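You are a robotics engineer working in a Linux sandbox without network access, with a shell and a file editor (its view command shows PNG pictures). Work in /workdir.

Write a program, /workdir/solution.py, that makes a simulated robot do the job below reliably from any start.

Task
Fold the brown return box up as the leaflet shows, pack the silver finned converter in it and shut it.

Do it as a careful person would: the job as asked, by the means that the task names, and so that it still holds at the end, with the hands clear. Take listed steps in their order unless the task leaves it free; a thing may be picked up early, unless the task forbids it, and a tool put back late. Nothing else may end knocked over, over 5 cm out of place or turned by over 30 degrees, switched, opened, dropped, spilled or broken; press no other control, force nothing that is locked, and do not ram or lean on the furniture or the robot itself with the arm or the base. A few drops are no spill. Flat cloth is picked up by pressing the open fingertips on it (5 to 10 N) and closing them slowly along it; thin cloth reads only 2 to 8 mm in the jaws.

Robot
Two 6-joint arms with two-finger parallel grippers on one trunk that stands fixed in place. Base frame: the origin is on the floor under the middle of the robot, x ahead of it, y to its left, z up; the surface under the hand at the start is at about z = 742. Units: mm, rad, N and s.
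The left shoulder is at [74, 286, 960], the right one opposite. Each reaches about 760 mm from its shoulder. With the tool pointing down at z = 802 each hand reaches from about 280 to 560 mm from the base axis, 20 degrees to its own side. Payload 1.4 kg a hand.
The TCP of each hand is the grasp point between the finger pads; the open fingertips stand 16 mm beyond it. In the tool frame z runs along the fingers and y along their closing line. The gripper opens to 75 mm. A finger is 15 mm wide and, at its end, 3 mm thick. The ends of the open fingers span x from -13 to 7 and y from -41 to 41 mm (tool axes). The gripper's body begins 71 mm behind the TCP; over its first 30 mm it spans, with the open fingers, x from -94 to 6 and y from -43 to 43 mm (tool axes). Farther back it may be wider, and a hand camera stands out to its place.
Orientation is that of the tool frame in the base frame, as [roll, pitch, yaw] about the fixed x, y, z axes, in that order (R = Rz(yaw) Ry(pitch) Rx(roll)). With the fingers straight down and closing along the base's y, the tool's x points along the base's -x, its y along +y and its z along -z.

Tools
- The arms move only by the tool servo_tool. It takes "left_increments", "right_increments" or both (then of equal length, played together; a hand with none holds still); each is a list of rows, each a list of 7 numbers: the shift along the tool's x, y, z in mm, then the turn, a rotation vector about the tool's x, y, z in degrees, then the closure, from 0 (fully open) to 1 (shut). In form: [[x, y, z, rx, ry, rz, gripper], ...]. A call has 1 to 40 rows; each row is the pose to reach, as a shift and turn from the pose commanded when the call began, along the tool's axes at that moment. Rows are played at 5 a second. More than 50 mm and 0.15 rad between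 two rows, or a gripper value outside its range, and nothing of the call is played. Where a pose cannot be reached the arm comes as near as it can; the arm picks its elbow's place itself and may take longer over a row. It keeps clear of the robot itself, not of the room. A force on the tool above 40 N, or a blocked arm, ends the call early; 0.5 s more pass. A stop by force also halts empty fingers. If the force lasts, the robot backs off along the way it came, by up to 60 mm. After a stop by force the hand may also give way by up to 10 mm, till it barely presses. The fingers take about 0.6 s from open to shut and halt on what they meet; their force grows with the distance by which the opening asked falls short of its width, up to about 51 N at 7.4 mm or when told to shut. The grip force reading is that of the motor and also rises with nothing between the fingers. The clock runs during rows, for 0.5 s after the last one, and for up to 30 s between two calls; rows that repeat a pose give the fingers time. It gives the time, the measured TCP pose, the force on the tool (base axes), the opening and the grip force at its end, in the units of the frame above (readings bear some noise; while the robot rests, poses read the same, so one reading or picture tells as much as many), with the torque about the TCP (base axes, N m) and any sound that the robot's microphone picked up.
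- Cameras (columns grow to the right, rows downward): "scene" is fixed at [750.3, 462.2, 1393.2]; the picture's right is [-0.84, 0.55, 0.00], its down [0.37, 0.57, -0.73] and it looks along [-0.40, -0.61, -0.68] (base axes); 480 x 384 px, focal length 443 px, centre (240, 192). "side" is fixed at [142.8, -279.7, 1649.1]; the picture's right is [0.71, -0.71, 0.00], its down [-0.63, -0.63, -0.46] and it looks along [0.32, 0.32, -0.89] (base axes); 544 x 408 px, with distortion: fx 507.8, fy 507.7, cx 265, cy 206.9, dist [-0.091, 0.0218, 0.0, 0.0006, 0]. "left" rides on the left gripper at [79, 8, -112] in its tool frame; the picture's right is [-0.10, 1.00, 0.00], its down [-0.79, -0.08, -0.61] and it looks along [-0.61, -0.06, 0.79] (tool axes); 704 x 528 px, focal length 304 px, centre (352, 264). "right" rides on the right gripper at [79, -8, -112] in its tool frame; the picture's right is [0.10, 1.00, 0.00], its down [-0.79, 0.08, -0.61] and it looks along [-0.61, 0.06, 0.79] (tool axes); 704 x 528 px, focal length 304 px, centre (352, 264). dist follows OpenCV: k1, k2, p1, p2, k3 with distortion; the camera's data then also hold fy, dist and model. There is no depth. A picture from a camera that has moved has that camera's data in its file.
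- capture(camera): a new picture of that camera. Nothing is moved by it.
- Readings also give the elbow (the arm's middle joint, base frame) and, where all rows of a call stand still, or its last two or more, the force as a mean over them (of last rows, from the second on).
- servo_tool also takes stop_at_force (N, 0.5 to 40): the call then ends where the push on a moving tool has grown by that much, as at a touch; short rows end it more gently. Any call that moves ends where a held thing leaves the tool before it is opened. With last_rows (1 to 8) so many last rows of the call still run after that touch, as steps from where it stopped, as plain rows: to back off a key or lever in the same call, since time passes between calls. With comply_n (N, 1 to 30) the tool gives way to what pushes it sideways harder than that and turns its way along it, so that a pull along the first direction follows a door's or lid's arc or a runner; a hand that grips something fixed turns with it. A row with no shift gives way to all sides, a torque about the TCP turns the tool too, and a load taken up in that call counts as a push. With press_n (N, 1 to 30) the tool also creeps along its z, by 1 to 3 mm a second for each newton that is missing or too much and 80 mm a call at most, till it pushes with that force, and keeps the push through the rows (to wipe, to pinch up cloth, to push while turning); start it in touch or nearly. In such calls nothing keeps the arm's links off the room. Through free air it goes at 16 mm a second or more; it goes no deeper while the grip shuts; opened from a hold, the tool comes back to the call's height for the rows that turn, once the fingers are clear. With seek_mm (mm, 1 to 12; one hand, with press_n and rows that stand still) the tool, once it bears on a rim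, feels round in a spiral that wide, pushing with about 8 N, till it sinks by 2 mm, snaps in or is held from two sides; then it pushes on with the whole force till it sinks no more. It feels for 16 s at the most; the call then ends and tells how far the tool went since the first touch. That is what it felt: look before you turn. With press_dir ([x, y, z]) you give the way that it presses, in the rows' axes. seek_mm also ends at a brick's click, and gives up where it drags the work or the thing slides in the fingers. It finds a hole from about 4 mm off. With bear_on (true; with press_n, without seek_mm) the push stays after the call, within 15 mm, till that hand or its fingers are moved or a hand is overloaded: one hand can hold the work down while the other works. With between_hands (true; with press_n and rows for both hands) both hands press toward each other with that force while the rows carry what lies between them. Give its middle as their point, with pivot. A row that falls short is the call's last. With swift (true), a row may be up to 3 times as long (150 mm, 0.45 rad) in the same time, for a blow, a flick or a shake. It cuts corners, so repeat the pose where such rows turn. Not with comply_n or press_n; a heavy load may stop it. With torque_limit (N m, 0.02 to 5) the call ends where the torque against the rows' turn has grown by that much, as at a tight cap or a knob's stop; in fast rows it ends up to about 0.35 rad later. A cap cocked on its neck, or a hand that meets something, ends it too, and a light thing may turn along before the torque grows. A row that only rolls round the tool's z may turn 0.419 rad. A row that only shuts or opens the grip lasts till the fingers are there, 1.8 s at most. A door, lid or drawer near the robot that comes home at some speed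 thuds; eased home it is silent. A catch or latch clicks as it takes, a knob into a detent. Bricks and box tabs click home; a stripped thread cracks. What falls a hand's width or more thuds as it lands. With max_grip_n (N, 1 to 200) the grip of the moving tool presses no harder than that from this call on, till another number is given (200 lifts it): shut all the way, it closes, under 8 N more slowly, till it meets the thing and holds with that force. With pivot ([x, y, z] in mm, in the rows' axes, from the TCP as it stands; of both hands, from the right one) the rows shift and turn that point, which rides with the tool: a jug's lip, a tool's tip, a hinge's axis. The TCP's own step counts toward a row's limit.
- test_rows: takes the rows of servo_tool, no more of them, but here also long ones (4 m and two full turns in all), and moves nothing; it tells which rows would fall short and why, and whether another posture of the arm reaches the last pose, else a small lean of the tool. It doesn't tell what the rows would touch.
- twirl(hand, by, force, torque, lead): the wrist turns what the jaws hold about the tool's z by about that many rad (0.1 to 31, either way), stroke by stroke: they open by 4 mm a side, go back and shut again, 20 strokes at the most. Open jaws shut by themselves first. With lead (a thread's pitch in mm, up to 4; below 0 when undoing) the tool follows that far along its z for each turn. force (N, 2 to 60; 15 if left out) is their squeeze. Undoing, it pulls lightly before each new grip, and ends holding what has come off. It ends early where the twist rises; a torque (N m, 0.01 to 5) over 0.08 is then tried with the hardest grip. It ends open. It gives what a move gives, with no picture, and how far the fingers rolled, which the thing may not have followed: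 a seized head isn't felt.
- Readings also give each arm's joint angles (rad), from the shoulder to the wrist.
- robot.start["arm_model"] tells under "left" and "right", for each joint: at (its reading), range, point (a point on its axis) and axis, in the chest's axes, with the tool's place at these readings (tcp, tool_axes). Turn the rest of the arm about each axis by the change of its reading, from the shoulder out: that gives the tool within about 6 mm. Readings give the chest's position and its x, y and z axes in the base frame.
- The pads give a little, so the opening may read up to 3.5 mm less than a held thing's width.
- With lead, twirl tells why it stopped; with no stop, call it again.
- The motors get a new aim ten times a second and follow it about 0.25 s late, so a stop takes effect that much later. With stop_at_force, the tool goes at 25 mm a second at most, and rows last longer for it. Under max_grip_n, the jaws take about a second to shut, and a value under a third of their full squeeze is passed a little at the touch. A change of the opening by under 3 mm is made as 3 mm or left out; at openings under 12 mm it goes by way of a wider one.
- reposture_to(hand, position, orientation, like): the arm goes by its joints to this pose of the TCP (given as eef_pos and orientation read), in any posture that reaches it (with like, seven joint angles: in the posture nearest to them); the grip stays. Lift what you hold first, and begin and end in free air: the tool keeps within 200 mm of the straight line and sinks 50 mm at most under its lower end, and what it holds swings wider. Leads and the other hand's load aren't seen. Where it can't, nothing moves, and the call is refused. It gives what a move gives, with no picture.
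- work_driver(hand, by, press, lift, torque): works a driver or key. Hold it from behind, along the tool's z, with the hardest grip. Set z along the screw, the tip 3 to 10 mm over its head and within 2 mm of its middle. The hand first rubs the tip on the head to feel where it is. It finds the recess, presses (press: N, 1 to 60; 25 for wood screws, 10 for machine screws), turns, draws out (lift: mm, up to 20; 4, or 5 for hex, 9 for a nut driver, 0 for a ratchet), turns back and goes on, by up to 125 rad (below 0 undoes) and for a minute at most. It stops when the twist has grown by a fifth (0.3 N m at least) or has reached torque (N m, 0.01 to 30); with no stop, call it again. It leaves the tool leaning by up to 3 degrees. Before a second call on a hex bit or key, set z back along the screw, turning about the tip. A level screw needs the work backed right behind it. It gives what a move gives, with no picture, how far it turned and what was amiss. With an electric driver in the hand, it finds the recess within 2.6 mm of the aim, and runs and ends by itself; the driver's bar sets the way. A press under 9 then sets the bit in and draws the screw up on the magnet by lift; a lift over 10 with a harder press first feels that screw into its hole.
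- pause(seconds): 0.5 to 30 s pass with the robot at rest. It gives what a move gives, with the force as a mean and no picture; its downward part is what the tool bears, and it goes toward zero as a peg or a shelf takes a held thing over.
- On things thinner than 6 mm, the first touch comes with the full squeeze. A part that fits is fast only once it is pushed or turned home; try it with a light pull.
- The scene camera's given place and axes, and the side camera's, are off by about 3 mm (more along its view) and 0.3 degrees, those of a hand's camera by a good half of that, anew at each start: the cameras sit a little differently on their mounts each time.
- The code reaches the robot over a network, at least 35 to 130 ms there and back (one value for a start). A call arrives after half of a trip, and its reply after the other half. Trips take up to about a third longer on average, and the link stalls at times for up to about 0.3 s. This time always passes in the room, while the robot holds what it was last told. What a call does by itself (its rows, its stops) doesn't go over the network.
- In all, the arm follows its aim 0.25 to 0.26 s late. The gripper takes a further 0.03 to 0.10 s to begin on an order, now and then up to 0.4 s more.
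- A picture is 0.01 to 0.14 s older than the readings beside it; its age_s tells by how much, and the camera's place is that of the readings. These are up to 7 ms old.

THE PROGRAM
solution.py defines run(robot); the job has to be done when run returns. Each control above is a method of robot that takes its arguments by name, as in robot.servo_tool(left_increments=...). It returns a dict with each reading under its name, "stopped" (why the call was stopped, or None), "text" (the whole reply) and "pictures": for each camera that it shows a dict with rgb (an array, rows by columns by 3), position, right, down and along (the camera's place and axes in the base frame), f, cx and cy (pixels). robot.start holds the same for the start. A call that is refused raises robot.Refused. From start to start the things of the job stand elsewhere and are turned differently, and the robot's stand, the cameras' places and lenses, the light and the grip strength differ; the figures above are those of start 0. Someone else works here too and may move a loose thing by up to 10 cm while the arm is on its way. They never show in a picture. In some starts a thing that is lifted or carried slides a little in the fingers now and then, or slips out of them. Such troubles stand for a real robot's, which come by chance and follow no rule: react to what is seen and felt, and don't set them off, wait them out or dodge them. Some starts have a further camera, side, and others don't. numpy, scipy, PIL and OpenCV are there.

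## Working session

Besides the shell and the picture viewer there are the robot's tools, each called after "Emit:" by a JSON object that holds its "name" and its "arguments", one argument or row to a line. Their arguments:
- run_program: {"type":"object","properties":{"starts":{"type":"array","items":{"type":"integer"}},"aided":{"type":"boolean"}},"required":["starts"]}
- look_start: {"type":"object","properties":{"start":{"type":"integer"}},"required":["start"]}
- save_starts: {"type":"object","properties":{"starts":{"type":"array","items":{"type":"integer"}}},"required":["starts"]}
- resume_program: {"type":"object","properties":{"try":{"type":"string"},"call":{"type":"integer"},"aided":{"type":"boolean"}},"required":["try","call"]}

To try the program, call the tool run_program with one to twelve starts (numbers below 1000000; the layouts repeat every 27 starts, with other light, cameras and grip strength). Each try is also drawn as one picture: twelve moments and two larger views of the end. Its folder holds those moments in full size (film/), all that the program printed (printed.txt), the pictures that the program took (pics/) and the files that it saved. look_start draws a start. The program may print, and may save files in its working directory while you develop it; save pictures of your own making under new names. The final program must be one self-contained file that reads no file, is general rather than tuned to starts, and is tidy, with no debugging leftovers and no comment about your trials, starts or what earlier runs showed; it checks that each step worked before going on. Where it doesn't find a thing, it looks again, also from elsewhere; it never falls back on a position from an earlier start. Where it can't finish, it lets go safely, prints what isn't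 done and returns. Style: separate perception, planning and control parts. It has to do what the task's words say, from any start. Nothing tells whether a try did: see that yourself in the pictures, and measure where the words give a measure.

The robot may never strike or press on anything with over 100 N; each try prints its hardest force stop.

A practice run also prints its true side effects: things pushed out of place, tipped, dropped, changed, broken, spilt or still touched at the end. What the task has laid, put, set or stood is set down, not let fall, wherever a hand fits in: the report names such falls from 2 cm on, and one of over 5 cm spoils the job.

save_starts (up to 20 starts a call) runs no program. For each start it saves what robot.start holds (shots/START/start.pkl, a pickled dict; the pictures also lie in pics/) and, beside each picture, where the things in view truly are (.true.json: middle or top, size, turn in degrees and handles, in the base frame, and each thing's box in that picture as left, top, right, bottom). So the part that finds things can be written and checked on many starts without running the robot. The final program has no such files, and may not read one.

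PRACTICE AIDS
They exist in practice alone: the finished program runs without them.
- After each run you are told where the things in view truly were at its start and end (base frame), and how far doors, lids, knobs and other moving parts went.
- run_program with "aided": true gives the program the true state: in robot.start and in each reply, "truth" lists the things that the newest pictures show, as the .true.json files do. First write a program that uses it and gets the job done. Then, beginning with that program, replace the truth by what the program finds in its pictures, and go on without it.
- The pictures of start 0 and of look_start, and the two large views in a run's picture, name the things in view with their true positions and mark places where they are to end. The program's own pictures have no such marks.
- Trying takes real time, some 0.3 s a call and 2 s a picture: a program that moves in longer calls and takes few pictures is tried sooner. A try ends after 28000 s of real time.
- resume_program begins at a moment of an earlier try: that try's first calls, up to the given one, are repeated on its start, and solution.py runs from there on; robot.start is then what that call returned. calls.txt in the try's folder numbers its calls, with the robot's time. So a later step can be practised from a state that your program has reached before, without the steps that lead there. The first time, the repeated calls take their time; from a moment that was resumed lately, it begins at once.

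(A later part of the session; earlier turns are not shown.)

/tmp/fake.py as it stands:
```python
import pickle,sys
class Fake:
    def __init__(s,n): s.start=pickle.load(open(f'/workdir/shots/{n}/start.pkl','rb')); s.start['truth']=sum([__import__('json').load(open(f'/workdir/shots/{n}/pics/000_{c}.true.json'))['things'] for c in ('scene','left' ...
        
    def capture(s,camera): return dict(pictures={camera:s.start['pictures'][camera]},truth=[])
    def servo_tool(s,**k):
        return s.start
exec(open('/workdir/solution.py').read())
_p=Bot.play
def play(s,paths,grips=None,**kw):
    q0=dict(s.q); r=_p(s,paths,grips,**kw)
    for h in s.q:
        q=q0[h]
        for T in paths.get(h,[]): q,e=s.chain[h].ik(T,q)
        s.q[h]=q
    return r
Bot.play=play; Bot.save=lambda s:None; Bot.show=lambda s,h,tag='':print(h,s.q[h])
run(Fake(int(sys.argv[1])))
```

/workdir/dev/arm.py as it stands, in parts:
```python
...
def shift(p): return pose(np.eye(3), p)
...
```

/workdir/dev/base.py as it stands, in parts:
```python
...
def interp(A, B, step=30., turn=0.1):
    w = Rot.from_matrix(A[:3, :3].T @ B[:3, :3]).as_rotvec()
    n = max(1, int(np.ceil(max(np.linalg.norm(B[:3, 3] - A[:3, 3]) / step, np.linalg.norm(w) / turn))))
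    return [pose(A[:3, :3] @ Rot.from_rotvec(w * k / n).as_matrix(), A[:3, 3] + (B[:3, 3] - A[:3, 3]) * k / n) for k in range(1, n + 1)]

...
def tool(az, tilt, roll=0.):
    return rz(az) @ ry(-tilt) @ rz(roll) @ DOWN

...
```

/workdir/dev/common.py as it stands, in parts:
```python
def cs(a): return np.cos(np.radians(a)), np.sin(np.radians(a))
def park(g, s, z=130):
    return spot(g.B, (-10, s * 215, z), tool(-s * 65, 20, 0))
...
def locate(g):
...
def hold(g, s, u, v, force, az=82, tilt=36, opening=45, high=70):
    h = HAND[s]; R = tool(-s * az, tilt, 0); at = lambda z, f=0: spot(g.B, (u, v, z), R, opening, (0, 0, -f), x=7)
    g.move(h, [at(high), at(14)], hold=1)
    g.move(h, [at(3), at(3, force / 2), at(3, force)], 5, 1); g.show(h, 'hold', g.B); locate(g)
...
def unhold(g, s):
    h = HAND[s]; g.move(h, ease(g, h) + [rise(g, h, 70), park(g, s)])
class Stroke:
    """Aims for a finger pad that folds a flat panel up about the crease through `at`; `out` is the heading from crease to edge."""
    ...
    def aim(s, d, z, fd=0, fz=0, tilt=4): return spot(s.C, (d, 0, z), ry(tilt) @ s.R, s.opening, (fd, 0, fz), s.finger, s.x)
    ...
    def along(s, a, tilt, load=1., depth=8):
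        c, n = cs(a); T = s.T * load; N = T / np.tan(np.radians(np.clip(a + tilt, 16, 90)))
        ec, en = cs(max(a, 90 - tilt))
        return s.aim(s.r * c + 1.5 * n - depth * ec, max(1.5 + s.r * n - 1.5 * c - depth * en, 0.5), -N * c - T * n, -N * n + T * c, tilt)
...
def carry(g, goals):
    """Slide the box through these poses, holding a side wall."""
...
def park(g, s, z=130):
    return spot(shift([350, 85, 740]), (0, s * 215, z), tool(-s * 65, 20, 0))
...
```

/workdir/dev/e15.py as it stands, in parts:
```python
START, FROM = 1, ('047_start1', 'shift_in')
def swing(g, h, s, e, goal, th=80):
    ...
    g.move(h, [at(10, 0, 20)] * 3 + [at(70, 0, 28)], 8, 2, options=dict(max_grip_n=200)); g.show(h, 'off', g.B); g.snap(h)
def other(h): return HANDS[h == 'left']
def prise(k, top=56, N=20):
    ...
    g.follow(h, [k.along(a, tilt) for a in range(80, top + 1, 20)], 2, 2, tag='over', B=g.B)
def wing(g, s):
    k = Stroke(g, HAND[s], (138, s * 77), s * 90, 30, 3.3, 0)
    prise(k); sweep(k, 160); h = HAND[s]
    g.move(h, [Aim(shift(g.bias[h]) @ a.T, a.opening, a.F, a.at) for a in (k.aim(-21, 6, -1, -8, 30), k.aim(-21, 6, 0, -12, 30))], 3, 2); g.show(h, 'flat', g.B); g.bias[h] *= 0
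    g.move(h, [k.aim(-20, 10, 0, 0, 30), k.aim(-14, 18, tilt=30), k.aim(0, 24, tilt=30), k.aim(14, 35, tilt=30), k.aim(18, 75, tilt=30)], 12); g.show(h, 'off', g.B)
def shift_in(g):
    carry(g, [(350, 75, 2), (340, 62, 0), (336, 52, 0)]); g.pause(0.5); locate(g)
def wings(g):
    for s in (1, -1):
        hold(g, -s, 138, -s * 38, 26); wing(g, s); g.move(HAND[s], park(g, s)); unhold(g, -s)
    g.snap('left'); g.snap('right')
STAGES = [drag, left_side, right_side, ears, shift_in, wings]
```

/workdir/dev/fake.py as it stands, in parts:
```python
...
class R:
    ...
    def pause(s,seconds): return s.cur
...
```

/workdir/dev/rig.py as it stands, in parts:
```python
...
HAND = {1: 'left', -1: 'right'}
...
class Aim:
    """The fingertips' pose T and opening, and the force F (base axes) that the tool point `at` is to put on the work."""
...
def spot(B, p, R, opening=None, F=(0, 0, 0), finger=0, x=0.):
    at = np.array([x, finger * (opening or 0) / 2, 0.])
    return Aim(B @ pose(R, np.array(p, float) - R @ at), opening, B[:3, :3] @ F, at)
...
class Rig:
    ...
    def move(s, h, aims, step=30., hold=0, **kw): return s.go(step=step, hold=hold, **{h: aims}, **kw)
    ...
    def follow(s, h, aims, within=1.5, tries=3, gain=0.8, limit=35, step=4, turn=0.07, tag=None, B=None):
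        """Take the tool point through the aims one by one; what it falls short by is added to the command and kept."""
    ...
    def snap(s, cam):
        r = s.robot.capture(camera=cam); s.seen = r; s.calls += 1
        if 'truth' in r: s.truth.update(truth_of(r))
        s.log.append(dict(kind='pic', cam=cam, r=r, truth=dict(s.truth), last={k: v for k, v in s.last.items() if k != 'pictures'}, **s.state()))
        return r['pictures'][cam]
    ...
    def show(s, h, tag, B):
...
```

```bash
cd /workdir/dev; cat kin.py track.py arm.py fake.py mk.sh mont.py
```

```text
import numpy as np
from scipy.spatial.transform import Rotation as Rot

def rodrigues(k, a):
    K = np.array([[0, -k[2], k[1]], [k[2], 0, -k[0]], [-k[1], k[0], 0]])
    return np.eye(3) + np.sin(a) * K + (1 - np.cos(a)) * K @ K

def rotvec(R):
    w = np.array([R[2, 1] - R[1, 2], R[0, 2] - R[2, 0], R[1, 0] - R[0, 1]]) / 2
    s, c = np.linalg.norm(w), (np.trace(R) - 1) / 2
    if c < -0.9: return Rot.from_matrix(R).as_rotvec()
    return w if s < 1e-9 else w / s * np.arctan2(s, c)

class Chain:
    JOINTS = [0, 1, 3, 4, 5, 6]
    def __init__(s, start, h):
        m = start['arm_model'][h]; J = s.JOINTS
        C = np.array(start['chest axes']).T; c = np.array(start['chest position'])
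        s.at = np.array(m['at'])[J]
        s.lo, s.hi = np.array(m['range'])[J].T
        s.point = np.array(m['point'])[J] @ C.T + c
        ax = np.array(m['axis'])[J] @ C.T
        s.axis = ax / np.linalg.norm(ax, axis=1)[:, None]
        U, _, V = np.linalg.svd(C @ np.array(m['tool_axes']).T)
        s.tool = np.eye(4); s.tool[:3, :3] = U @ V; s.tool[:3, 3] = C @ np.array(m['tcp']) + c
    def frames(s, q):
        R, t = np.eye(3), np.zeros(3); P, A = [], []
        for p, k, a in zip(s.point, s.axis, q - s.at):
            P.append(R @ p + t); A.append(R @ k)
            Q = rodrigues(k, a)
            t = t + R @ (p - Q @ p); R = R @ Q
        T = np.eye(4); T[:3, :3] = R @ s.tool[:3, :3]; T[:3, 3] = R @ s.tool[:3, 3] + t
        return T, np.array(P), np.array(A)
    def fk(s, q): return s.frames(q)[0]
    def jac(s, q):
        T, P, A = s.frames(q)
        return T, np.vstack([np.cross(A, T[:3, 3] - P).T, A.T])
    def ik(s, T, q, margin=0.0, iters=40):
        q = np.array(q, float); W = np.array([1, 1, 1, 200, 200, 200.])
        for _ in range(iters):
            M, J = s.jac(q)
            e = np.r_[T[:3, 3] - M[:3, 3], rotvec(T[:3, :3] @ M[:3, :3].T)] * W
            if np.linalg.norm(e) < 0.02: break
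            J = J * W[:, None]
            d = np.linalg.solve(J.T @ J + 25 * np.eye(6), J.T @ e)
            q = np.clip(q + d / max(1, np.abs(d).max() / 0.4), s.lo + margin, s.hi - margin)
        return q, np.linalg.norm(e)
from scipy.ndimage import map_coordinates
def cam_pose(p):
    U, _, V = np.linalg.svd(np.array([p['right'], p['down'], p['along']]).T)
    return pose(U @ V, p['position'])
def twist(x):
    return pose(Rot.from_rotvec(x[3:]).as_matrix(), x[:3])
def project(p, C):
    xy = C[..., :2] / np.maximum(C[..., 2:], 1.0)
    if p.get('dist') is not None:
        k1, k2, p1, p2, k3 = p['dist']; x, y = xy[..., 0], xy[..., 1]; r2 = np.minimum(x * x + y * y, 1.5)
        g = 1 + r2 * (k1 + r2 * (k2 + r2 * k3))
        xy = np.stack([x * g + 2 * p1 * x * y + p2 * (r2 + 2 * x * x), y * g + p1 * (r2 + 2 * y * y) + 2 * p2 * x * y], -1)
    return xy * [p['f'], p.get('fy', p['f'])] + [p['cx'] - 0.5, p['cy'] - 0.5]
SAMPLES = outline_samples()

def sample_points(angles, S=SAMPLES):
    F = np.array(list(panel_frames(angles).values()))[S[:, 0].astype(int)]
    P = np.einsum('nij,nj->ni', F[:, :3, :3], S[:, 1:4]) + F[:, :3, 3]
    return P, np.einsum('nij,nj->ni', F[:, :3, :3], S[:, 7:10])

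def render(p, T, angles, k=3):
    """mask of the box in the picture; T: box to camera"""
    h, w = p['rgb'].shape[:2]; mask = np.zeros((h * k, w * k), np.uint8)
    def pix(P):
        C = apply(T, P)
        if C[:, 2].min() < 15:
            out = []
            for a, b in zip(C, np.roll(C, -1, 0)):
                if a[2] >= 15: out.append(a)
                if (a[2] >= 15) != (b[2] >= 15): out.append(a + (b - a) * (15 - a[2]) / (b[2] - a[2]))
            if len(out) < 3: return None
            C = np.array(out)
        return np.round(((project(p, C) + 0.5) * k - 0.5) * 8).astype(np.int32)
    for name, F in panel_frames(angles).items():
        poly = np.array(PANELS[name][3], float)
        lo, hi = (apply(F, np.c_[poly, np.full(len(poly), z)]) for z in (0, THICK))
        faces = [lo, hi] + [np.array([lo[i - 1], lo[i], hi[i], hi[i - 1]]) for i in range(len(poly))]
        for f in faces:
            q = pix(f)
            if q is not None: cv2.fillPoly(mask, [q], 1, shift=3)
        if name == 'base':
            for slot in SLOTS:
                q = [pix(np.c_[slot, np.full(4, z)]) for z in (0, THICK)]
                if q[0] is None or q[1] is None: continue
                area, inter = cv2.intersectConvexConvex(q[0].astype('f4'), q[1].astype('f4'))
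                if area > 0: cv2.fillPoly(mask, [inter.reshape(-1, 2).round().astype(np.int32)], 0, shift=3)
    return mask

def lookup(img, xy, order=1):
    return map_coordinates(img, [xy[..., 1], xy[..., 0]], order=order, mode='nearest')

class View:
    def __init__(s, p):
        s.p = p; rgb = cv2.GaussianBlur(p['rgb'].astype('f4'), (0, 0), 0.7) + 2
        sm = cv2.GaussianBlur(rgb, (0, 0), 1.0)
        gr, br = sm[..., 1] / sm[..., 0], sm[..., 2] / sm[..., 0]
        card = (gr > 0.72) & (gr < 0.88) & (br > 0.48) & (br < 0.72) & (sm[..., 0] > 50)
        s.kg, s.kb = (np.median(gr[card]), np.median(br[card])) if card.sum() > 200 else (0.82, 0.62)
        s.d = (rgb[..., 1] - s.kg * rgb[..., 0]) + (rgb[..., 2] - s.kb * rgb[..., 0])
        s.card = (np.abs(gr - s.kg) < 0.07) & (np.abs(br - s.kb) < 0.12)
        s.mat = (gr > s.kg * 1.19) & (sm[..., 1] > sm[..., 2] * 1.02) & (sm[..., 1] > 55)
        s.lum = rgb.mean(-1)
    def edges(s, T, angles, reach):
        p = s.p; h, w = s.d.shape; k = 3
        mask = render(p, T, angles, k)
        P, tang = sample_points(angles); C = apply(T, P)
        xy = project(p, C); t = project(p, apply(T, P + tang)) - xy
        t /= np.linalg.norm(t, axis=1)[:, None] + 1e-9
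        n = np.c_[t[:, 1], -t[:, 0]]
        inside = lambda q: lookup(mask, (q + 0.5) * k - 0.5, 0) > 0
        n[inside(xy + 0.8 * n)] *= -1
        ok = (C[:, 2] > 20) & (xy > 6).all(1) & (xy < [w - 7, h - 7]).all(1)
        for a in (0.8, 2, 4): ok &= ~inside(xy + a * n)
        for a in (0.8, 2.5): ok &= inside(xy - a * n)
        idx = np.flatnonzero(ok); xy, n, t = xy[idx], n[idx], t[idx]
        st = np.arange(-reach - 8, reach + 8.1, 0.5)
        line = xy[:, None] + st[None, :, None] * n[:, None]
        D = sum(lookup(s.d, line + a * t[:, None]) for a in (-1.2, 0, 1.2)) / 3
        card, mat = lookup(s.card.astype('f4'), line), lookup(s.mat.astype('f4'), line)
        m = len(st); c = np.arange(16, m - 16)
        grad = D[:, c + 3] - D[:, c - 3]
        good = (np.maximum(card[:, c - 7], card[:, c - 15]) > 0.5) & (np.maximum(mat[:, c + 5], mat[:, c + 8]) > 0.5)
        score = grad * good * np.exp(-0.5 * (st[c] / (reach + 1e-3)) ** 2)
        j = score.argmax(1); r = np.arange(len(idx)); keep = score[r, j] > 8
        j = c[j]
        near = j[:, None] + np.arange(-4, 5); g = np.maximum(D[r[:, None], near + 1] - D[r[:, None], near - 1], 0) ** 2 + 1e-6
        off = (g * st[near]).sum(1) / g.sum(1) + 0.15
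        return idx[keep], (xy + off[:, None] * n)[keep], n[keep], len(idx)

def gauss_newton(fun, x, sigma, scale, x0=None, iters=4, eps=1e-3):
    x = np.array(x, float); x0 = np.zeros_like(x) if x0 is None else x0
    for _ in range(iters):
        r = fun(x); J = np.array([(fun(x + eps * sigma[i] * np.eye(len(x))[i]) - r) / eps for i in range(len(x))]).T
        w = 1 / (1 + (r / scale) ** 2) / scale ** 2
        H = J.T @ (J * w[:, None]) + np.eye(len(x))
        x = x - sigma * np.linalg.solve(H, J.T @ (w * r) + (x - x0) / sigma)
    return x, fun(x), H / np.outer(sigma, sigma)

def fit_view(v, T0, angles={}, reaches=(40, 25, 12, 6, 3, 3)):
    """T0: box to camera."""
    x = np.zeros(6); P, _ = sample_points(angles)
    for reach in reaches:
        idx, xy, n, total = v.edges(twist(x) @ T0, angles, reach)
        f = lambda x: ((project(v.p, apply(twist(x) @ T0, P[idx])) - xy) * n).sum(1)
        x, r, H = gauss_newton(f, x, np.array([12, 12, 12, .06, .06, .06]), max(reach / 4, 0.7))
    return twist(x) @ T0, dict(idx=idx, xy=xy, n=n, r=r, total=total, H=H)

def overlay(v, T, angles={}, fit=None, k=2):
    im = cv2.resize(v.p['rgb'][..., ::-1], None, fx=k, fy=k, interpolation=cv2.INTER_CUBIC)
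    for name, F in panel_frames(angles).items():
        for poly in [PANELS[name][3]] + (SLOTS if name == 'base' else []):
            C = apply(T @ F, np.c_[poly, np.full(len(poly), THICK)])
            if C[:, 2].min() > 10: cv2.polylines(im, [(((project(v.p, C) + .5) * k - .5) * 8).round().astype(np.int32)], True, (255, 80, 0), 1, cv2.LINE_AA, 3)
    if fit:
        for q in fit['xy']: cv2.circle(im, tuple(((q + .5) * k - .5).round().astype(int)), 1, (0, 0, 255), -1)
    return im
TABLE = 740.0
TIP = pose(np.eye(3), [0, 0, 16.0])
inv = np.linalg.inv
def mount(h):
    s = 1 if h == 'left' else -1
    U, _, V = np.linalg.svd(np.array([[-0.0978 * s, -0.7869, -0.6093], [0.9952, -0.0773 * s, -0.0596 * s], [0, -0.6123, 0.7906]]))
    return pose(U @ V, [79.05, 7.6 * s, -112.15])
def shift(p): return pose(np.eye(3), p)
def pose_gap(A, B):
    """small motion that takes B to A, in base axes"""
    return np.r_[A[:3, 3] - B[:3, 3], rotvec(A[:3, :3] @ B[:3, :3].T)]
DEG = np.pi / 180
class ArmModel:
    SIGMA = np.r_[[3 * DEG] * 6, [8, 8, 4], [0.7 * DEG] * 3, [1.5, 1.5, 3], [0.3 * DEG] * 3, [0.4 * DEG] * 6, [1.0] * 2]
    MID = np.array([.7, .7, 1.4, .8, 1.5, 0])
    def __init__(s, start, h):
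        s.h = h; s.chain = Chain(start, h); s.x = np.zeros(len(s.SIGMA)); s.mount = mount(h)
        s.tip_in_camera = inv(s.mount) @ TIP
    def camera(s, q, x=None):
        x = s.x if x is None else x
        T, P, _ = s.chain.frames(q + x[:6] + x[18:24] * (q - s.MID))
        T[:3, 3] += x[24] * (P[2] - P[1]) / 264 + x[25] * (P[3] - P[2]) / 252
        B = shift([400, 0, TABLE])
        return B @ twist(x[6:12]) @ inv(B) @ T @ s.mount @ twist(x[12:18])
    def tip(s, q): return s.camera(q) @ s.tip_in_camera
    def solve(s, T, q, margin=0.01):
        """joint readings at which the fingertips truly are at T"""
        q = np.array(q, float); W = np.array([1, 1, 1, 200, 200, 200.]); c = s.chain
        for _ in range(40):
            M = s.tip(q); e = pose_gap(T, M) * W
            if np.linalg.norm(e) < 0.03: break
            _, P, A = c.frames(q + s.x[:6])
            J = np.vstack([np.cross(A, M[:3, 3] - P).T, A.T]) * W[:, None]
            d = np.linalg.solve(J.T @ J + 25 * np.eye(6), J.T @ e)
            q = np.clip(q + d / max(1, np.abs(d).max() / 0.4), c.lo + margin, c.hi - margin)
        return q, np.linalg.norm(e)
    def joints_of_picture(s, p, q):
        return s.chain.ik(cam_pose(p) @ inv(s.mount), q, -0.1)[0]

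def box_pose(b): return pose(rz(np.degrees(b[2])), [b[0], b[1], TABLE])

def calibrate(models, views, box, box_sigma=(30, 30, 0.2)):
    """views: (hand, q, T box->camera, H)"""
    n = len(ArmModel.SIGMA); at = {'left': 0, 'right': n}
    sigma = np.r_[ArmModel.SIGMA, ArmModel.SIGMA, box_sigma]
    x0 = np.r_[np.zeros(2 * n), box]; x = np.r_[models['left'].x, models['right'].x, box]
    floor = np.diag(np.r_[[0.35] * 3, [0.06 * DEG] * 3] ** 2)
    whiten = [np.linalg.cholesky(inv(2 * inv(H) + floor)).T for _, _, _, H in views]
    def gap(x, v):
        h, q, T, _ = v
        E = inv(models[h].camera(q, x[at[h]:at[h] + n])) @ box_pose(x[-3:]) @ inv(T)
        return np.r_[E[:3, 3], rotvec(E[:3, :3])]
    for it in range(5):
        A = np.eye(len(x)); g = (x - x0) / sigma; chi = []
        for v, W in zip(views, whiten):
            r = W @ gap(x, v); cols = np.r_[at[v[0]]:at[v[0]] + n, 2 * n:2 * n + 3]
            J = np.array([(W @ gap(x + 1e-3 * sigma[i] * np.eye(len(x))[i], v) - r) / 1e-3 for i in cols]).T
            w = 1 / (1 + r @ r / 25) if it > 1 else 1.0
            A[np.ix_(cols, cols)] += w * J.T @ J; g[cols] += w * J.T @ r; chi.append(np.linalg.norm(r))
        x = x - sigma * np.linalg.solve(A, g)
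    for h in at: models[h].x = x[at[h]:at[h] + n]
    return x[-3:], np.array(chi)

def fingertip_pixel(p, guess):
    """Where the end of an open finger shows against a plain light background, or None."""
    x0, y0 = np.round(guess).astype(int) - [20, 12]
    patch = p['rgb'][y0:y0 + 26, x0:x0 + 40].astype('f4').mean(-1)
    patch = cv2.resize(patch, None, fx=4, fy=4, interpolation=cv2.INTER_CUBIC)
    dark, light = np.percentile(patch[72:], 8), np.median(patch[:40])
    if light < 1.6 * dark or patch[:16].min() < 0.7 * light: return None
    n, label, stats, _ = cv2.connectedComponentsWithStats((patch < (dark + light) / 2).astype(np.uint8))
    if n < 2: return None
    blob = label == 1 + stats[1:, 4].argmax(); width = blob.sum(1)
    top = np.argmax(width >= 10)
    if not 8 < top < 76 or not 22 < width[top + 16] < 52: return None
    col = np.nonzero(blob[top + 4:top + 20])[1].mean()
    return np.array([x0 + (col + 0.5) / 4 - 0.5, y0 + top / 4 - 0.5])

def tips_from_pictures(model, pictures, opening=74.8):
    """The fingertips' pose in the camera frame, from where the open fingers show."""
    ends = np.array([[6, -1, 16], [6, 1, 16]]) * [1, opening / 2 + 1.6, 1]
    C = apply(inv(model.mount), ends); bias = np.array([[-0.8, 0.7], [1.3, 0.7]]); p = pictures[0]
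    seen = [[q for q in (fingertip_pixel(k, project(p, c)) for k in pictures) if q is not None] for c in C]
    if not all(seen): return None
    pix = np.array([np.median(q, 0) for q in seen]) - bias
    t, r, _ = gauss_newton(lambda t: (project(p, C + t) - pix).ravel(), np.zeros(3), np.array([2., 2., 4.]), 0.5)
    return shift(t) @ inv(model.mount) @ TIP
import sys,pickle,numpy as np
src=open('/workdir/solution.py').read(); G={}; exec(src,G); exec(open('/workdir/dev/clear.py').read(),G); G['CHECK']=G['clearance']; G['FROM']=None; G['FAKE']=True
from scipy.spatial.transform import Rotation as Rot
class R:
    class Refused(Exception): pass
    def __init__(s,n):
        s.start=pickle.load(open(f'/workdir/shots/{n}/start.pkl','rb')); s.cur={k:v for k,v in s.start.items() if k not in('truth','arm_model')}
        s.cur['text']='time_s'; s.cur['stopped']=None
        s.ch={h:G['Chain'](s.start,h) for h in('left','right')}
    def servo_tool(s,**k):
        s.cur=dict(s.cur)
        for h in('left','right'):
            rows=k.get(h+'_increments')
            if not rows: continue
            assert len(rows)<=40
            T0=G['read_pose'](s.cur,h); q=np.array(s.cur[h+'_joint angles'])[G['Chain'].JOINTS]; prev=np.eye(4)
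            for r in rows:
                D=G['pose'](Rot.from_rotvec(np.radians(r[3:6])).as_matrix(),r[:3]); T=T0@D
                d=np.linalg.inv(prev)@D; prev=D
                assert np.linalg.norm(d[:3,3])<50 and np.linalg.norm(G['rotvec'](d[:3,:3]))<0.15,('row too long',d)
                q,e=s.ch[h].ik(T,q,0)
            s.cur[h+'_eef_pos']=T[:3,3]; s.cur[h+'_orientation']=Rot.from_matrix(T[:3,:3]).as_euler('xyz'); s.cur[h+'_joint angles']=np.insert(q,2,0)
            n=len(rows); s.cur[h+'_opening']=75*(1-rows[-1][6])
        s.cur['time_s']+=n*.2+.5
        return s.cur
    def pause(s,seconds): return s.cur
    def capture(s,camera): return dict(pictures=s.start['pictures'])
import os; os.chdir('/tmp')
G['run'](R(int(sys.argv[1])))

#!/bin/bash
cd /workdir; cat dev/kin.py dev/base.py dev/model.py dev/track.py dev/arm.py dev/rig.py $(for f in "$@"; do echo dev/$f.py; done) > solution.py
import sys,cv2,numpy as np,glob
# usage: mont.py out cols scale files...
out,cols,sc=sys.argv[1],int(sys.argv[2]),float(sys.argv[3])
ims=[]
for f in sys.argv[4:]:
    im=cv2.imread(f); im=cv2.resize(im,None,fx=sc,fy=sc,interpolation=cv2.INTER_AREA if sc<1 else cv2.INTER_CUBIC)
    cv2.putText(im,f.split('/')[-1][:-4],(4,16),0,0.55,(0,255,255),1,cv2.LINE_AA); ims.append(im)
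H=max(i.shape[0] for i in ims);W=max(i.shape[1] for i in ims)
ims=[cv2.copyMakeBorder(i,0,H-i.shape[0],0,W-i.shape[1],0) for i in ims]
while len(ims)%cols: ims.append(np.zeros_like(ims[0]))
cv2.imwrite(out,np.vstack([np.hstack(ims[i:i+cols]) for i in range(0,len(ims),cols)]))
```

View /workdir/start0/pics/000_scene.png

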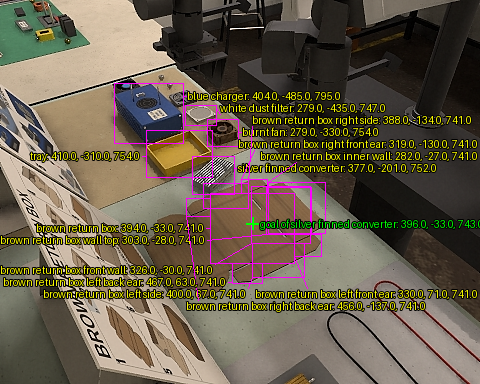

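```bash
cd /workdir; ls runs/047_start1 runs/047_start1/pics runs/045_start1/pics; cat runs/047_start1/printed.txt | tail -40; cat runs/046_start1/printed.txt | tail -30
```

```text
runs/045_start1/pics:
143_right.json
143_right.png

runs/047_start1:
calls.txt
film
film.png
log.pkl
pics
printed.txt
solution.py
state_shift_in.pkl
state_wings.pkl

runs/047_start1/pics:
143_left.json
143_left.png
144_right.json
144_right.png
carry 4 right -1 1
pinch r 1.5 -84.5 22.2 F 0.0 0.1 -1.3 |ls=76 rs=78 lfe=84 rfe=84 lbe=-70 rbe=-62 fw=1| 357 87 4 2
there r -0.2 -84.1 21.1 F 0.0 -0.3 0.4 |lbe=-62 rbe=-52| 329 53 0 2
off r -2.6 -101.6 68.7 F 0.1 -0.4 2.2 |rs=74| 
== shift_in call 62 t=178
hold r 136.7 -44.2 3.3 F 0.2 0.8 -21.1 |ls=80 rs=79 lbe=-60 rbe=-47 bw=-3 l=2| 325 52 -1 1
push l 137.9 104.7 1.0 F 0.2 -12.6 -4.6 || 
lift l 133.7 52.1 16.5 F 0.8 -0.6 3.0 |llw=2| 
lift l 140.9 58.8 28.8 F 0.1 0.1 0.0 || 
rest l 138.2 116.3 11.4 F 0.0 0.3 0.1 || 
seat l 139.5 115.0 1.0 F -0.1 -1.0 -2.0 || 
up l 137.0 73.6 26.3 F 0.0 0.3 0.7 || 
over k1 o29 l 138.3 76.6 28.0 F -0.0 0.2 -0.0 || 
over k1 o29 l 138.4 74.7 23.3 F -0.2 -0.3 -1.1 || 326 52 -1 1
over k1 o29 l 136.9 68.2 17.6 F -0.1 -0.1 -0.4 || 
over k1 o29 l 138.2 62.9 13.2 F -0.3 0.5 0.4 || 
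over k1 o29 l 137.5 57.9 8.6 F -0.1 0.1 -0.6 || 
flat l 137.9 61.3 3.5 F -0.1 0.2 -9.3 || 
off l 134.3 96.0 70.6 F 0.1 0.7 2.0 || 
hold l 138.2 41.6 3.9 F 0.3 -1.0 -21.2 |lbe=-56 lf=1| 324 52 0 1
push r 136.6 -103.1 0.9 F 0.3 12.6 -4.4 || 
lift r 142.3 -39.9 30.9 F -0.2 0.2 0.9 |rlw=1| 
lift r 142.1 -54.1 34.0 F -0.2 -0.4 0.3 || 
rest r 136.2 -114.8 10.6 F 0.2 -0.2 0.2 || 
seat r 135.6 -114.3 2.2 F 0.5 1.1 -3.4 || 
up r 138.6 -71.9 30.4 F -0.2 -0.9 1.0 || 
over k1 o30 r 139.0 -76.6 25.6 F -0.0 0.2 -0.2 || 
over k1 o30 r 136.9 -76.4 20.5 F -0.1 0.1 -0.1 || 
over k1 o30 r 136.6 -67.2 19.1 F -0.0 -0.0 -0.2 || 
over k1 o30 r 138.2 -62.7 15.4 F -0.1 0.2 -1.0 || 
over k1 o30 r 134.6 -59.3 7.0 F -0.2 -0.5 0.6 || 
flat r 136.8 -62.4 4.5 F -0.0 0.0 -9.8 || 
off r 136.8 -94.3 69.2 F -0.2 -1.0 2.1 || 
== wings call 112 t=265
carry 4 right -1 1
pinch r 2.1 -84.8 21.8 F -0.2 0.1 -0.7 |ls=76 rs=78 lfe=84 rfe=84 lbe=-70 rbe=-61 fw=1| 357 86 4 2
there r 0.8 -83.6 21.1 F -0.0 -0.4 0.4 |lbe=-61 rbe=-52| 325 53 0 1
off r -2.4 -101.9 68.5 F 0.1 -0.6 2.4 |rs=74| 325 53 0 2
hold r 137.3 -43.9 2.9 F 0.1 0.4 -20.7 |ls=81 rs=79 rbe=-48 bw=-3 l=2 lf=1| 323 53 -1 1
push l 138.6 100.9 0.8 F 0.1 -12.5 -4.2 |rbe=-47| 323 49 -1 1
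lift l 138.9 97.2 14.0 F -0.0 -11.0 -0.6 |llw=28| 323 48 -1 1
seat l 138.9 114.1 0.8 F -0.1 -0.7 -1.8 |llw=9| 
top l 135.9 54.1 14.4 F 0.1 -0.3 -1.2 |llw=11| 
flat l 136.8 56.5 4.2 F 0.2 -0.3 -14.2 || 
off l 135.6 95.4 71.3 F 0.3 0.3 0.9 || 
hold l 136.9 42.8 3.7 F 0.0 -0.7 -20.5 |lbe=-54| 320 49 1 1
push r 139.7 -102.2 1.0 F -0.1 12.6 -3.4 |rbe=-48| 
lift r 144.2 -22.8 35.3 F -0.2 1.6 -1.5 |rbe=-49 rlw=49| 320 50 1 1
seat r 137.1 -114.1 2.1 F 0.5 1.4 -3.5 |rlw=37| 
top r 138.4 -68.7 16.3 F -0.1 3.6 -3.1 |rlw=109| 
flat r 138.4 -74.6 2.4 F -0.5 2.7 -14.4 |rlw=63| 
off r 136.9 -95.3 69.1 F -0.0 -0.4 1.7 |rlw=57| 
== wings call 90 t=248
```

```bash
cd /workdir/dev; cp e15.py e16.py; python3 - <<'E'
s=open('e16.py').read()
i=s.index('def other(h)')
s=s[:i]+'''
def wing(g, s):
    k = Stroke(g, HAND[s], (138, s * 77), s * 90, 30, 3.3, 0); h = HAND[s]; r = 30; t = 52
    g.move(h, [k.aim(r + 14, 60, tilt=t), k.aim(r + 12, 14, tilt=t)], hold=1)
    g.move(h, [k.aim(r + 10, 0, 0, -3, t)], 5, 1); g.show(h, 'down', g.B)
    g.move(h, [k.aim(r - 9, 0, -2, -3, t)], 3, 1); g.show(h, 'under', g.B)
    hold(g, -s, 138, -s * 38, 22); g.show(h, 'pressed', g.B)
    tilt = lambda a: np.interp(a, [40, 120], [t, 30])
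    g.move(h, [k.along(a, tilt(a)) for a in (*range(16, 48, 4), 50, 60)], 10, 1); g.show(h, 'up', g.B)
    g.follow(h, [k.along(a, tilt(a)) for a in range(80, 161, 20)], 2, 2, tag='over', B=g.B)
    g.move(h, [Aim(shift(g.bias[h]) @ a.T, a.opening, a.F, a.at) for a in (k.aim(-21, 6, -1, -8, 30), k.aim(-21, 6, 0, -12, 30))], 3, 2); g.show(h, 'flat', g.B); g.bias[h] *= 0
    g.move(h, [k.aim(-20, 10, 0, 0, 30), k.aim(-14, 18, tilt=30), k.aim(0, 24, tilt=30), k.aim(14, 35, tilt=30), k.aim(18, 75, tilt=30)], 12); g.show(h, 'off', g.B)
def shift_in(g):
    carry(g, [(350, 75, 2), (340, 62, 0), (336, 52, 0)]); g.pause(0.5); locate(g)
def wings(g):
    for s in (1, -1):
        wing(g, s); g.move(HAND[s], park(g, s)); unhold(g, -s); locate(g)
    g.snap('left'); g.snap('right')
STAGES = [drag, left_side, right_side, ears, shift_in, wings]
'''
open('e16.py','w').write(s)
E
cd ..; dev/mk.sh cal common e16 main; python3 dev/fake.py 1 2>&1 | grep -E '!!|==|Error'
```

```text
== drag call 8 t=14
== left_side call 20 t=45
== right_side call 30 t=69
== ears call 56 t=162
== shift_in call 62 t=174
== wings call 104 t=242
```

Emit:
{"name": "resume_program", "arguments": {
  "try": "047_start1",
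  "call": 62,
  "aided": true
}}

```text
start 1: the program ran to its end; ended at 252 s after 42 calls; force stops 0; side effects: none; picture: runs/049_start1/film.png
truly, at the start (base frame, mm): brown return box middle [386.0, 92.0, 741.0], turned -77.0 degrees; silver finned converter middle [328.0, -132.0, 752.0], turned 17.0 degrees; brown return box inside top [387.0, 93.0, 743.0], turned -77.0 degrees; brown return box left side middle [364.0, 191.0, 741.0], turned to 0.0 degrees (shut 90.0, open 0.0); brown return box left front ear middle [296.0, 175.0, 741.0], turned to -0.0 degrees (shut 90.0, open 0.0); brown return box right front ear middle [340.0, -21.0, 741.0], turned to -0.0 degrees (shut 90.0, open 0.0); brown return box left back ear middle [430.0, 205.0, 741.0], turned to 0.0 degrees (shut 90.0, open 0.0); brown return box front wall middle [319.0, 77.0, 741.0], turned to -0.0 degrees (shut 90.0, open 0.0); brown return box wall top middle [297.0, 73.0, 741.0], turned to -0.0 degrees (shut 90.0, open 0.0); brown return box back wall middle [452.0, 107.0, 741.0], turned to 0.0 degrees (shut 90.0, open 0.0); brown return box inner wall middle [276.0, 68.0, 741.0], turned to 0.0 degrees (shut 90.0, open 0.0); brown return box right side middle [408.0, -6.0, 741.0], turned to 0.0 degrees (shut 90.0, open 0.0); brown return box left lid wing middle [497.0, 209.0, 741.0], turned to 0.0 degrees (shut 90.0, open 0.0); brown return box lid middle [514.0, 121.0, 741.0], turned to 0.0 degrees (shut 90.0, open 0.0); burnt fan middle [279.0, -280.0, 754.0], turned -96.0 degrees; tray middle [410.0, -260.0, 754.0], turned -90.0 degrees
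truly, at the end (base frame, mm): brown return box middle [324.0, 53.0, 744.0], turned -89.0 degrees; silver finned converter middle [328.0, -132.0, 752.0], turned 17.0 degrees; brown return box inside top [326.0, 53.0, 746.0], turned -89.0 degrees; brown return box right back ear middle [384.0, -49.0, 759.0], turned to -50.8 degrees (shut 90.0, open 0.0); brown return box right side middle [324.0, -33.0, 763.0], turned to 74.2 degrees (shut 90.0, open 0.0); black test lead middle [395.0, 373.0, 744.0]; brown return box right front ear middle [276.0, -11.0, 767.0], turned to 84.3 degrees (shut 90.0, open 0.0); tray middle [410.0, -260.0, 754.0], turned -90.0 degrees; brown return box left back ear middle [381.0, 157.0, 760.0], turned to -54.5 degrees (shut 90.0, open 0.0); burnt fan middle [279.0, -280.0, 754.0], turned -96.0 degrees; brown return box right lid wing middle [458.0, -27.0, 758.0], turned to 67.8 degrees (shut 90.0, open 0.0); brown return box left side middle [323.0, 140.0, 763.0], turned to 75.0 degrees (shut 90.0, open 0.0); brown return box left front ear middle [275.0, 117.0, 767.0], turned to 83.8 degrees (shut 90.0, open 0.0); brown return box left lid wing middle [457.0, 145.0, 746.0], turned to 1.1 degrees (shut 90.0, open 0.0); brown return box back wall middle [392.0, 54.0, 746.0], turned to -2.3 degrees (shut 90.0, open 0.0); brown return box front wall middle [256.0, 53.0, 742.0], turned to 1.0 degrees (shut 90.0, open 0.0)
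truly, parts that move: brown return box left side turns from 90 (shut) to 0 (open) degrees: 0 at the start, 0 to 80.7 on the way, 75 at the end; brown return box left front ear turns from 90 (shut) to 0 (open) degrees: -0 at the start, -0 to 83.9 on the way, 83.8 at the end; brown return box right front ear turns from 90 (shut) to 0 (open) degrees: -0 at the start, -0 to 84.4 on the way, 84.3 at the end; brown return box left back ear turns from 90 (shut) to 0 (open) degrees: 0 at the start, -61.5 to 0 on the way, -54.5 at the end; brown return box front wall turns from 90 (shut) to 0 (open) degrees: -0 at the start, -0 to 1.4 on the way, 1 at the end; brown return box wall top turns from 90 (shut) to 0 (open) degrees: -0 at the start, -0 to 0.2 on the way, 0.2 at the end; brown return box back wall turns from 90 (shut) to 0 (open) degrees: 0 at the start, -2.5 to 0 on the way, -2.3 at the end; brown return box inner wall turns from 90 (shut) to 0 (open) degrees: 0 at the start, 0 to 0 on the way, 0 at the end
down l 140.9 120.4 1.2 F 0.2 -1.5 -3.4 |ls=76 rs=74 lfe=84 rfe=84 lbe=-62 rbe=-52 fw=1| 329 53 0 2
under l 143.3 108.8 1.2 F -0.3 -5.2 -5.0 || 
hold r 134.1 -40.1 2.9 F 0.1 0.4 -22.3 |ls=81 rs=79 lbe=-59 rbe=-48 bw=-2 l=2| 326 52 -1 1
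pressed l 145.7 105.6 1.2 F -0.4 -3.5 -3.6 || 
up l 139.7 77.8 30.6 F -0.1 0.1 -0.2 || 
over k1 o29 l 139.9 79.5 28.4 F -0.3 0.9 0.6 || 
over k1 o29 l 138.9 75.6 19.3 F 0.1 0.1 -0.5 || 
over k1 o29 l 141.0 68.6 21.0 F -0.1 0.4 0.1 || 
over k1 o29 l 141.8 65.1 15.7 F -0.2 -0.2 -0.7 || 
over k1 o29 l 139.3 61.2 8.3 F -0.1 -0.0 -0.5 || 
flat l 138.1 63.9 3.7 F 0.1 0.1 -9.6 || 
off l 138.6 98.7 68.2 F -0.1 0.7 2.3 || 
down r 136.4 -120.9 2.3 F 0.7 2.0 -3.6 |ls=76 rs=74 rbe=-50 l=0| 326 53 0 2
under r 139.4 -100.2 2.7 F 0.0 3.1 -2.9 |lbe=-58| 
hold l 139.0 40.9 3.3 F 0.1 -0.6 -22.5 |ls=80 rs=80 lbe=-54 llw=1 rlw=7 l=2| 324 53 0 1
pressed r 140.4 -102.2 2.7 F -0.0 2.8 -2.9 || 
up r 140.6 -100.3 11.5 F -0.6 3.7 2.7 |rlw=25| 
over k1 o30 r 140.4 -82.5 23.6 F -0.5 4.5 1.5 |rlw=73| 
over k1 o30 r 138.1 -65.9 32.3 F -0.1 2.3 -0.7 |rlw=106| 
over k1 o29 r 139.1 -61.9 29.5 F 0.7 1.2 -5.1 |rlw=118| 
over k1 o29 r 140.5 -70.8 11.6 F -0.1 1.2 -4.4 |rlw=124| 
over k1 o30 r 139.4 -75.9 1.9 F -0.2 4.9 -4.8 |rlw=68| 
flat r 139.2 -75.4 2.4 F -0.6 5.1 -14.5 || 
off r 137.2 -98.5 70.6 F -0.1 -0.5 1.5 || 
== wings call 104 t=252
```

```bash
cd /workdir/dev; cp e16.py e17.py; python3 - <<'E'
s=open('e17.py').read()
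s=s.replace("('047_start1', 'shift_in')","('049_start1', 'wings')")
s+='''
def plough(g):
    s = -1; h = 'right'; hold(g, 1, 138, 38, 24)
    R = tool(90, 2, 0)
    at = lambda d, z, fd=0, fz=0: spot(g.B, (142, s * (77 + d), z), R, 18, (0, s * fd, fz))
    g.move(h, [at(45, 70), at(42, 16)], hold=1)
    g.follow(h, [at(20, 14, -2), at(8, 14, -3, -1), at(0, 14, -4, -3), at(-8, 13, -5, -5), at(-14, 10, -4, -6), at(-19, 7, -2, -8), at(-20, 4, -1, -12)], 2, 2, tag='plough', B=g.B)
    g.bias[h] *= 0
    g.move(h, [at(-20, 10), at(-18, 25), at(-5, 45), at(10, 70)], 10, 1); g.show(h, 'off', g.B)
    g.move(h, park(g, s)); unhold(g, 1)
STAGES += [plough]
'''
open('e17.py','w').write(s)
E
cd ..; dev/mk.sh cal common e17 main; python3 dev/fake.py 1 2>&1 | grep -E '!!|==|Error'
```

```text
== drag call 8 t=14
== left_side call 20 t=45
== right_side call 30 t=69
== ears call 56 t=162
== shift_in call 62 t=174
== wings call 104 t=242
   !! call 108 {'hands': 1}
   !! call 109 {'hands': 3}
   !! call 110 {'hands': 4}
   !! call 111 {'hands': 6}
   !! call 112 {'hands': 3}
   !! call 113 {'hands': 4}
   !! call 114 {'hands': 1}
   !! call 115 {'hands': 2}
   !! call 116 {'hands': 1}
   !! call 117 {'hands': 3}
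   !! call 118 {'hands': 2}
RuntimeError: unreachable right row 3 of 4 err 1.5 q [ 0.66  1.41  0.28  1.44  1.6  -0.95] p [488.32 -22.04 775.12]
```

Emit:
{"name": "resume_program", "arguments": {
  "try": "049_start1",
  "call": 104,
  "aided": true
}}

```text
start 1: the program crashed; ended at 268 s after 10 calls; force stops 0; side effects: pk box lid is still touched; pk box right dust is still touched; picture: runs/050_start1/film.png
truly, at the start (base frame, mm): brown return box middle [386.0, 92.0, 741.0], turned -77.0 degrees; silver finned converter middle [328.0, -132.0, 752.0], turned 17.0 degrees; brown return box inside top [387.0, 93.0, 743.0], turned -77.0 degrees; brown return box left side middle [364.0, 191.0, 741.0], turned to 0.0 degrees (shut 90.0, open 0.0); brown return box left front ear middle [296.0, 175.0, 741.0], turned to -0.0 degrees (shut 90.0, open 0.0); brown return box right front ear middle [340.0, -21.0, 741.0], turned to -0.0 degrees (shut 90.0, open 0.0); brown return box left back ear middle [430.0, 205.0, 741.0], turned to 0.0 degrees (shut 90.0, open 0.0); brown return box front wall middle [319.0, 77.0, 741.0], turned to -0.0 degrees (shut 90.0, open 0.0); brown return box wall top middle [297.0, 73.0, 741.0], turned to -0.0 degrees (shut 90.0, open 0.0); brown return box back wall middle [452.0, 107.0, 741.0], turned to 0.0 degrees (shut 90.0, open 0.0); brown return box inner wall middle [276.0, 68.0, 741.0], turned to 0.0 degrees (shut 90.0, open 0.0); brown return box right side middle [408.0, -6.0, 741.0], turned to 0.0 degrees (shut 90.0, open 0.0); brown return box left lid wing middle [497.0, 209.0, 741.0], turned to 0.0 degrees (shut 90.0, open 0.0); brown return box lid middle [514.0, 121.0, 741.0], turned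 to 0.0 degrees (shut 90.0, open 0.0); burnt fan middle [279.0, -280.0, 754.0], turned -96.0 degrees; tray middle [410.0, -260.0, 754.0], turned -90.0 degrees
truly, at the end (base frame, mm): brown return box middle [322.0, 54.0, 742.0], turned -89.0 degrees; silver finned converter middle [328.0, -132.0, 752.0], turned 17.0 degrees; brown return box inside top [323.0, 54.0, 744.0], turned -89.0 degrees; brown return box right lid wing middle [457.0, -18.0, 754.0], turned to 104.3 degrees (shut 90.0, open 0.0); brown return box left lid wing middle [453.0, 146.0, 742.0], turned to 1.1 degrees (shut 90.0, open 0.0); brown return box lid middle [453.0, 56.0, 741.0], turned to 1.9 degrees (shut 90.0, open 0.0); brown return box lid flap middle [511.0, 57.0, 742.0], turned to 1.1 degrees (shut 90.0, open 0.0); brown return box back wall middle [390.0, 55.0, 742.0], turned to -2.8 degrees (shut 90.0, open 0.0); brown return box right back ear middle [383.0, -47.0, 758.0], turned to -49.8 degrees (shut 90.0, open 0.0); brown return box left back ear middle [379.0, 156.0, 758.0], turned to -50.3 degrees (shut 90.0, open 0.0); brown return box right side middle [323.0, -32.0, 761.0], turned to 79.2 degrees (shut 90.0, open 0.0); brown return box left side middle [320.0, 139.0, 761.0], turned to 79.5 degrees (shut 90.0, open 0.0); brown return box left front ear middle [272.0, 115.0, 764.0], turned to 83.8 degrees (shut 90.0, open 0.0); brown return box right front ear middle [275.0, -9.0, 765.0], turned to 84.3 degrees (shut 90.0, open 0.0); brown return box front wall middle [253.0, 52.0, 742.0], turned to 1.0 degrees (shut 90.0, open 0.0); brown return box wall top middle [231.0, 52.0, 742.0], turned to 0.2 degrees (shut 90.0, open 0.0)
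truly, parts that move: brown return box left side turns from 90 (shut) to 0 (open) degrees: 0 at the start, 0 to 80.7 on the way, 79.5 at the end; brown return box left front ear turns from 90 (shut) to 0 (open) degrees: -0 at the start, -0 to 83.9 on the way, 83.8 at the end; brown return box right front ear turns from 90 (shut) to 0 (open) degrees: -0 at the start, -0 to 84.4 on the way, 84.3 at the end; brown return box left back ear turns from 90 (shut) to 0 (open) degrees: 0 at the start, -61.5 to 0 on the way, -50.3 at the end; brown return box front wall turns from 90 (shut) to 0 (open) degrees: -0 at the start, -0 to 1.4 on the way, 1 at the end; brown return box wall top turns from 90 (shut) to 0 (open) degrees: -0 at the start, -0 to 0.2 on the way, 0.2 at the end; brown return box back wall turns from 90 (shut) to 0 (open) degrees: 0 at the start, -2.8 to 0 on the way, -2.8 at the end; brown return box inner wall turns from 90 (shut) to 0 (open) degrees: 0 at the start, 0 to 0 on the way, 0 at the end
hold l 135.6 45.8 2.2 F 0.1 -1.0 -25.1 |ls=79 rs=79 lfe=84 rfe=84 lbe=-50 rbe=-50 llw=1 rlw=68 fw=1 bw=-3 l=2 lf=1| 322 53 1 1
plough k1 o17 r 144.4 -91.2 21.4 F 0.6 0.6 -3.5 |rlw=86| 
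plough k1 o18 r 143.6 -85.3 21.0 F 1.2 1.5 -6.5 |rlw=96| 
plough k1 o18 r 143.1 -82.2 21.0 F 2.0 3.0 -10.1 |rlw=101| 
  NOTE right hand out of reach, approached as far as the arm can: row 4 (row 4: the arm would meet the other arm; short by 7.0 mm and 0.017 rad)
Traceback (most recent call last):
  File "solution.py", line 777, in run
    f(g); print('==', f.__name__, 'call', g.calls, 't=%.0f' % g.last['time_s'])
    ~^^^
  File "solution.py", line 758, in plough
    g.follow(h, [at(20, 14, -2), at(8, 14, -3, -1), at(0, 14, -4, -3), at(-8, 13, -5, -5), at(-14, 10, -4, -6), at(-19, 7, -2, -8), at(-20, 4, -1, -12)], 2, 2, tag='plough', B=g.B)
    ~~~~~~~~^^^^^^^^^^^^^^^^^^^^^^^^^^^^^^^^^^^^^^^^^^^^^^^^^^^^^^^^^^^^^^^^^^^^^^^^^^^^^^^^^^^^^^^^^^^^^^^^^^^^^^^^^^^^^^^^^^^^^^^^^^^^^^^^^^^^^^^^^^^^^^^^^^^^^^^^^^^^^^^^^^^^^^^^
  File "solution.py", line 497, in follow
    s.move(h, Aim(shift(s.bias[h]) @ aim.T, aim.opening, aim.F, aim.at), step, 0, turn=turn)
    ~~~~~~^^^^^^^^^^^^^^^^^^^^^^^^^^^^^^^^^^^^^^^^^^^^^^^^^^^^^^^^^^^^^^^^^^^^^^^^^^^^^^^^^^
  File "solution.py", line 483, in move
    def move(s, h, aims, step=30., hold=0, **kw): return s.go(step=step, hold=hold, **{h: aims}, **kw)
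                                                         ~~~~^^^^^^^^^^^^^^^^^^^^^^^^^^^^^^^^^^^^^^^^^
  File "solution.py", line 482, in go
    return s.play(paths, **options)
           ~~~~~~^^^^^^^^^^^^^^^^^^
  File "solution.py", line 461, in play
    if 'out of reach' in s.last['text'] or (s.last['stopped'] and 'stop_at_force' not in kw): raise RuntimeError('call cut short')
                                                                                              ^^^^^^^^^^^^^^^^^^^^^^^^^^^^^^^^^^^^
RuntimeError: call cut short
```

```bash
cd /workdir/dev; python3 - <<'E'
s=open('e17.py').read()
s=s[:s.index('def plough')]
s+='''
def plough(g):
    s = -1; h = 'right'; hold(g, 1, 138, 55, 24, tilt=42)
    k = Stroke(g, h, (140, s * 77), s * 90, 30, 5.0, 0)
    def at(a, f):
        c, n = cs(a); return k.aim(25 * c + 1.5 * n, 1.5 + 25 * n - 1.5 * c, -f * n + 0.5 * c, f * c + 0.5 * n, 25)
    g.move(h, [k.aim(45, 70, tilt=25), k.aim(35, 22, tilt=25)], hold=1)
    for a, f in ((68, 1), (90, 4), (110, 5), (125, 5.5), (140, 6), (155, 7), (170, 8), (175, 12)):
        g.move(h, at(a, f), 2, 1); g.show(h, 'over %d' % a, g.B)
    g.move(h, [k.aim(-20, 10, 0, 0, 30), k.aim(-14, 18, tilt=30), k.aim(0, 24, tilt=30), k.aim(14, 35, tilt=30), k.aim(18, 75, tilt=30)], 12); g.show(h, 'off', g.B)
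    g.move(h, park(g, s)); unhold(g, 1)
STAGES += [plough]
'''
open('e17.py','w').write(s)
E
cd ..; dev/mk.sh cal common e17 main; python3 dev/fake.py 1 2>&1 | grep -E '!!|==|Error'
```

```text
== drag call 8 t=14
== left_side call 20 t=45
== right_side call 30 t=69
== ears call 56 t=162
== shift_in call 62 t=174
== wings call 104 t=242
== plough call 118 t=273
```

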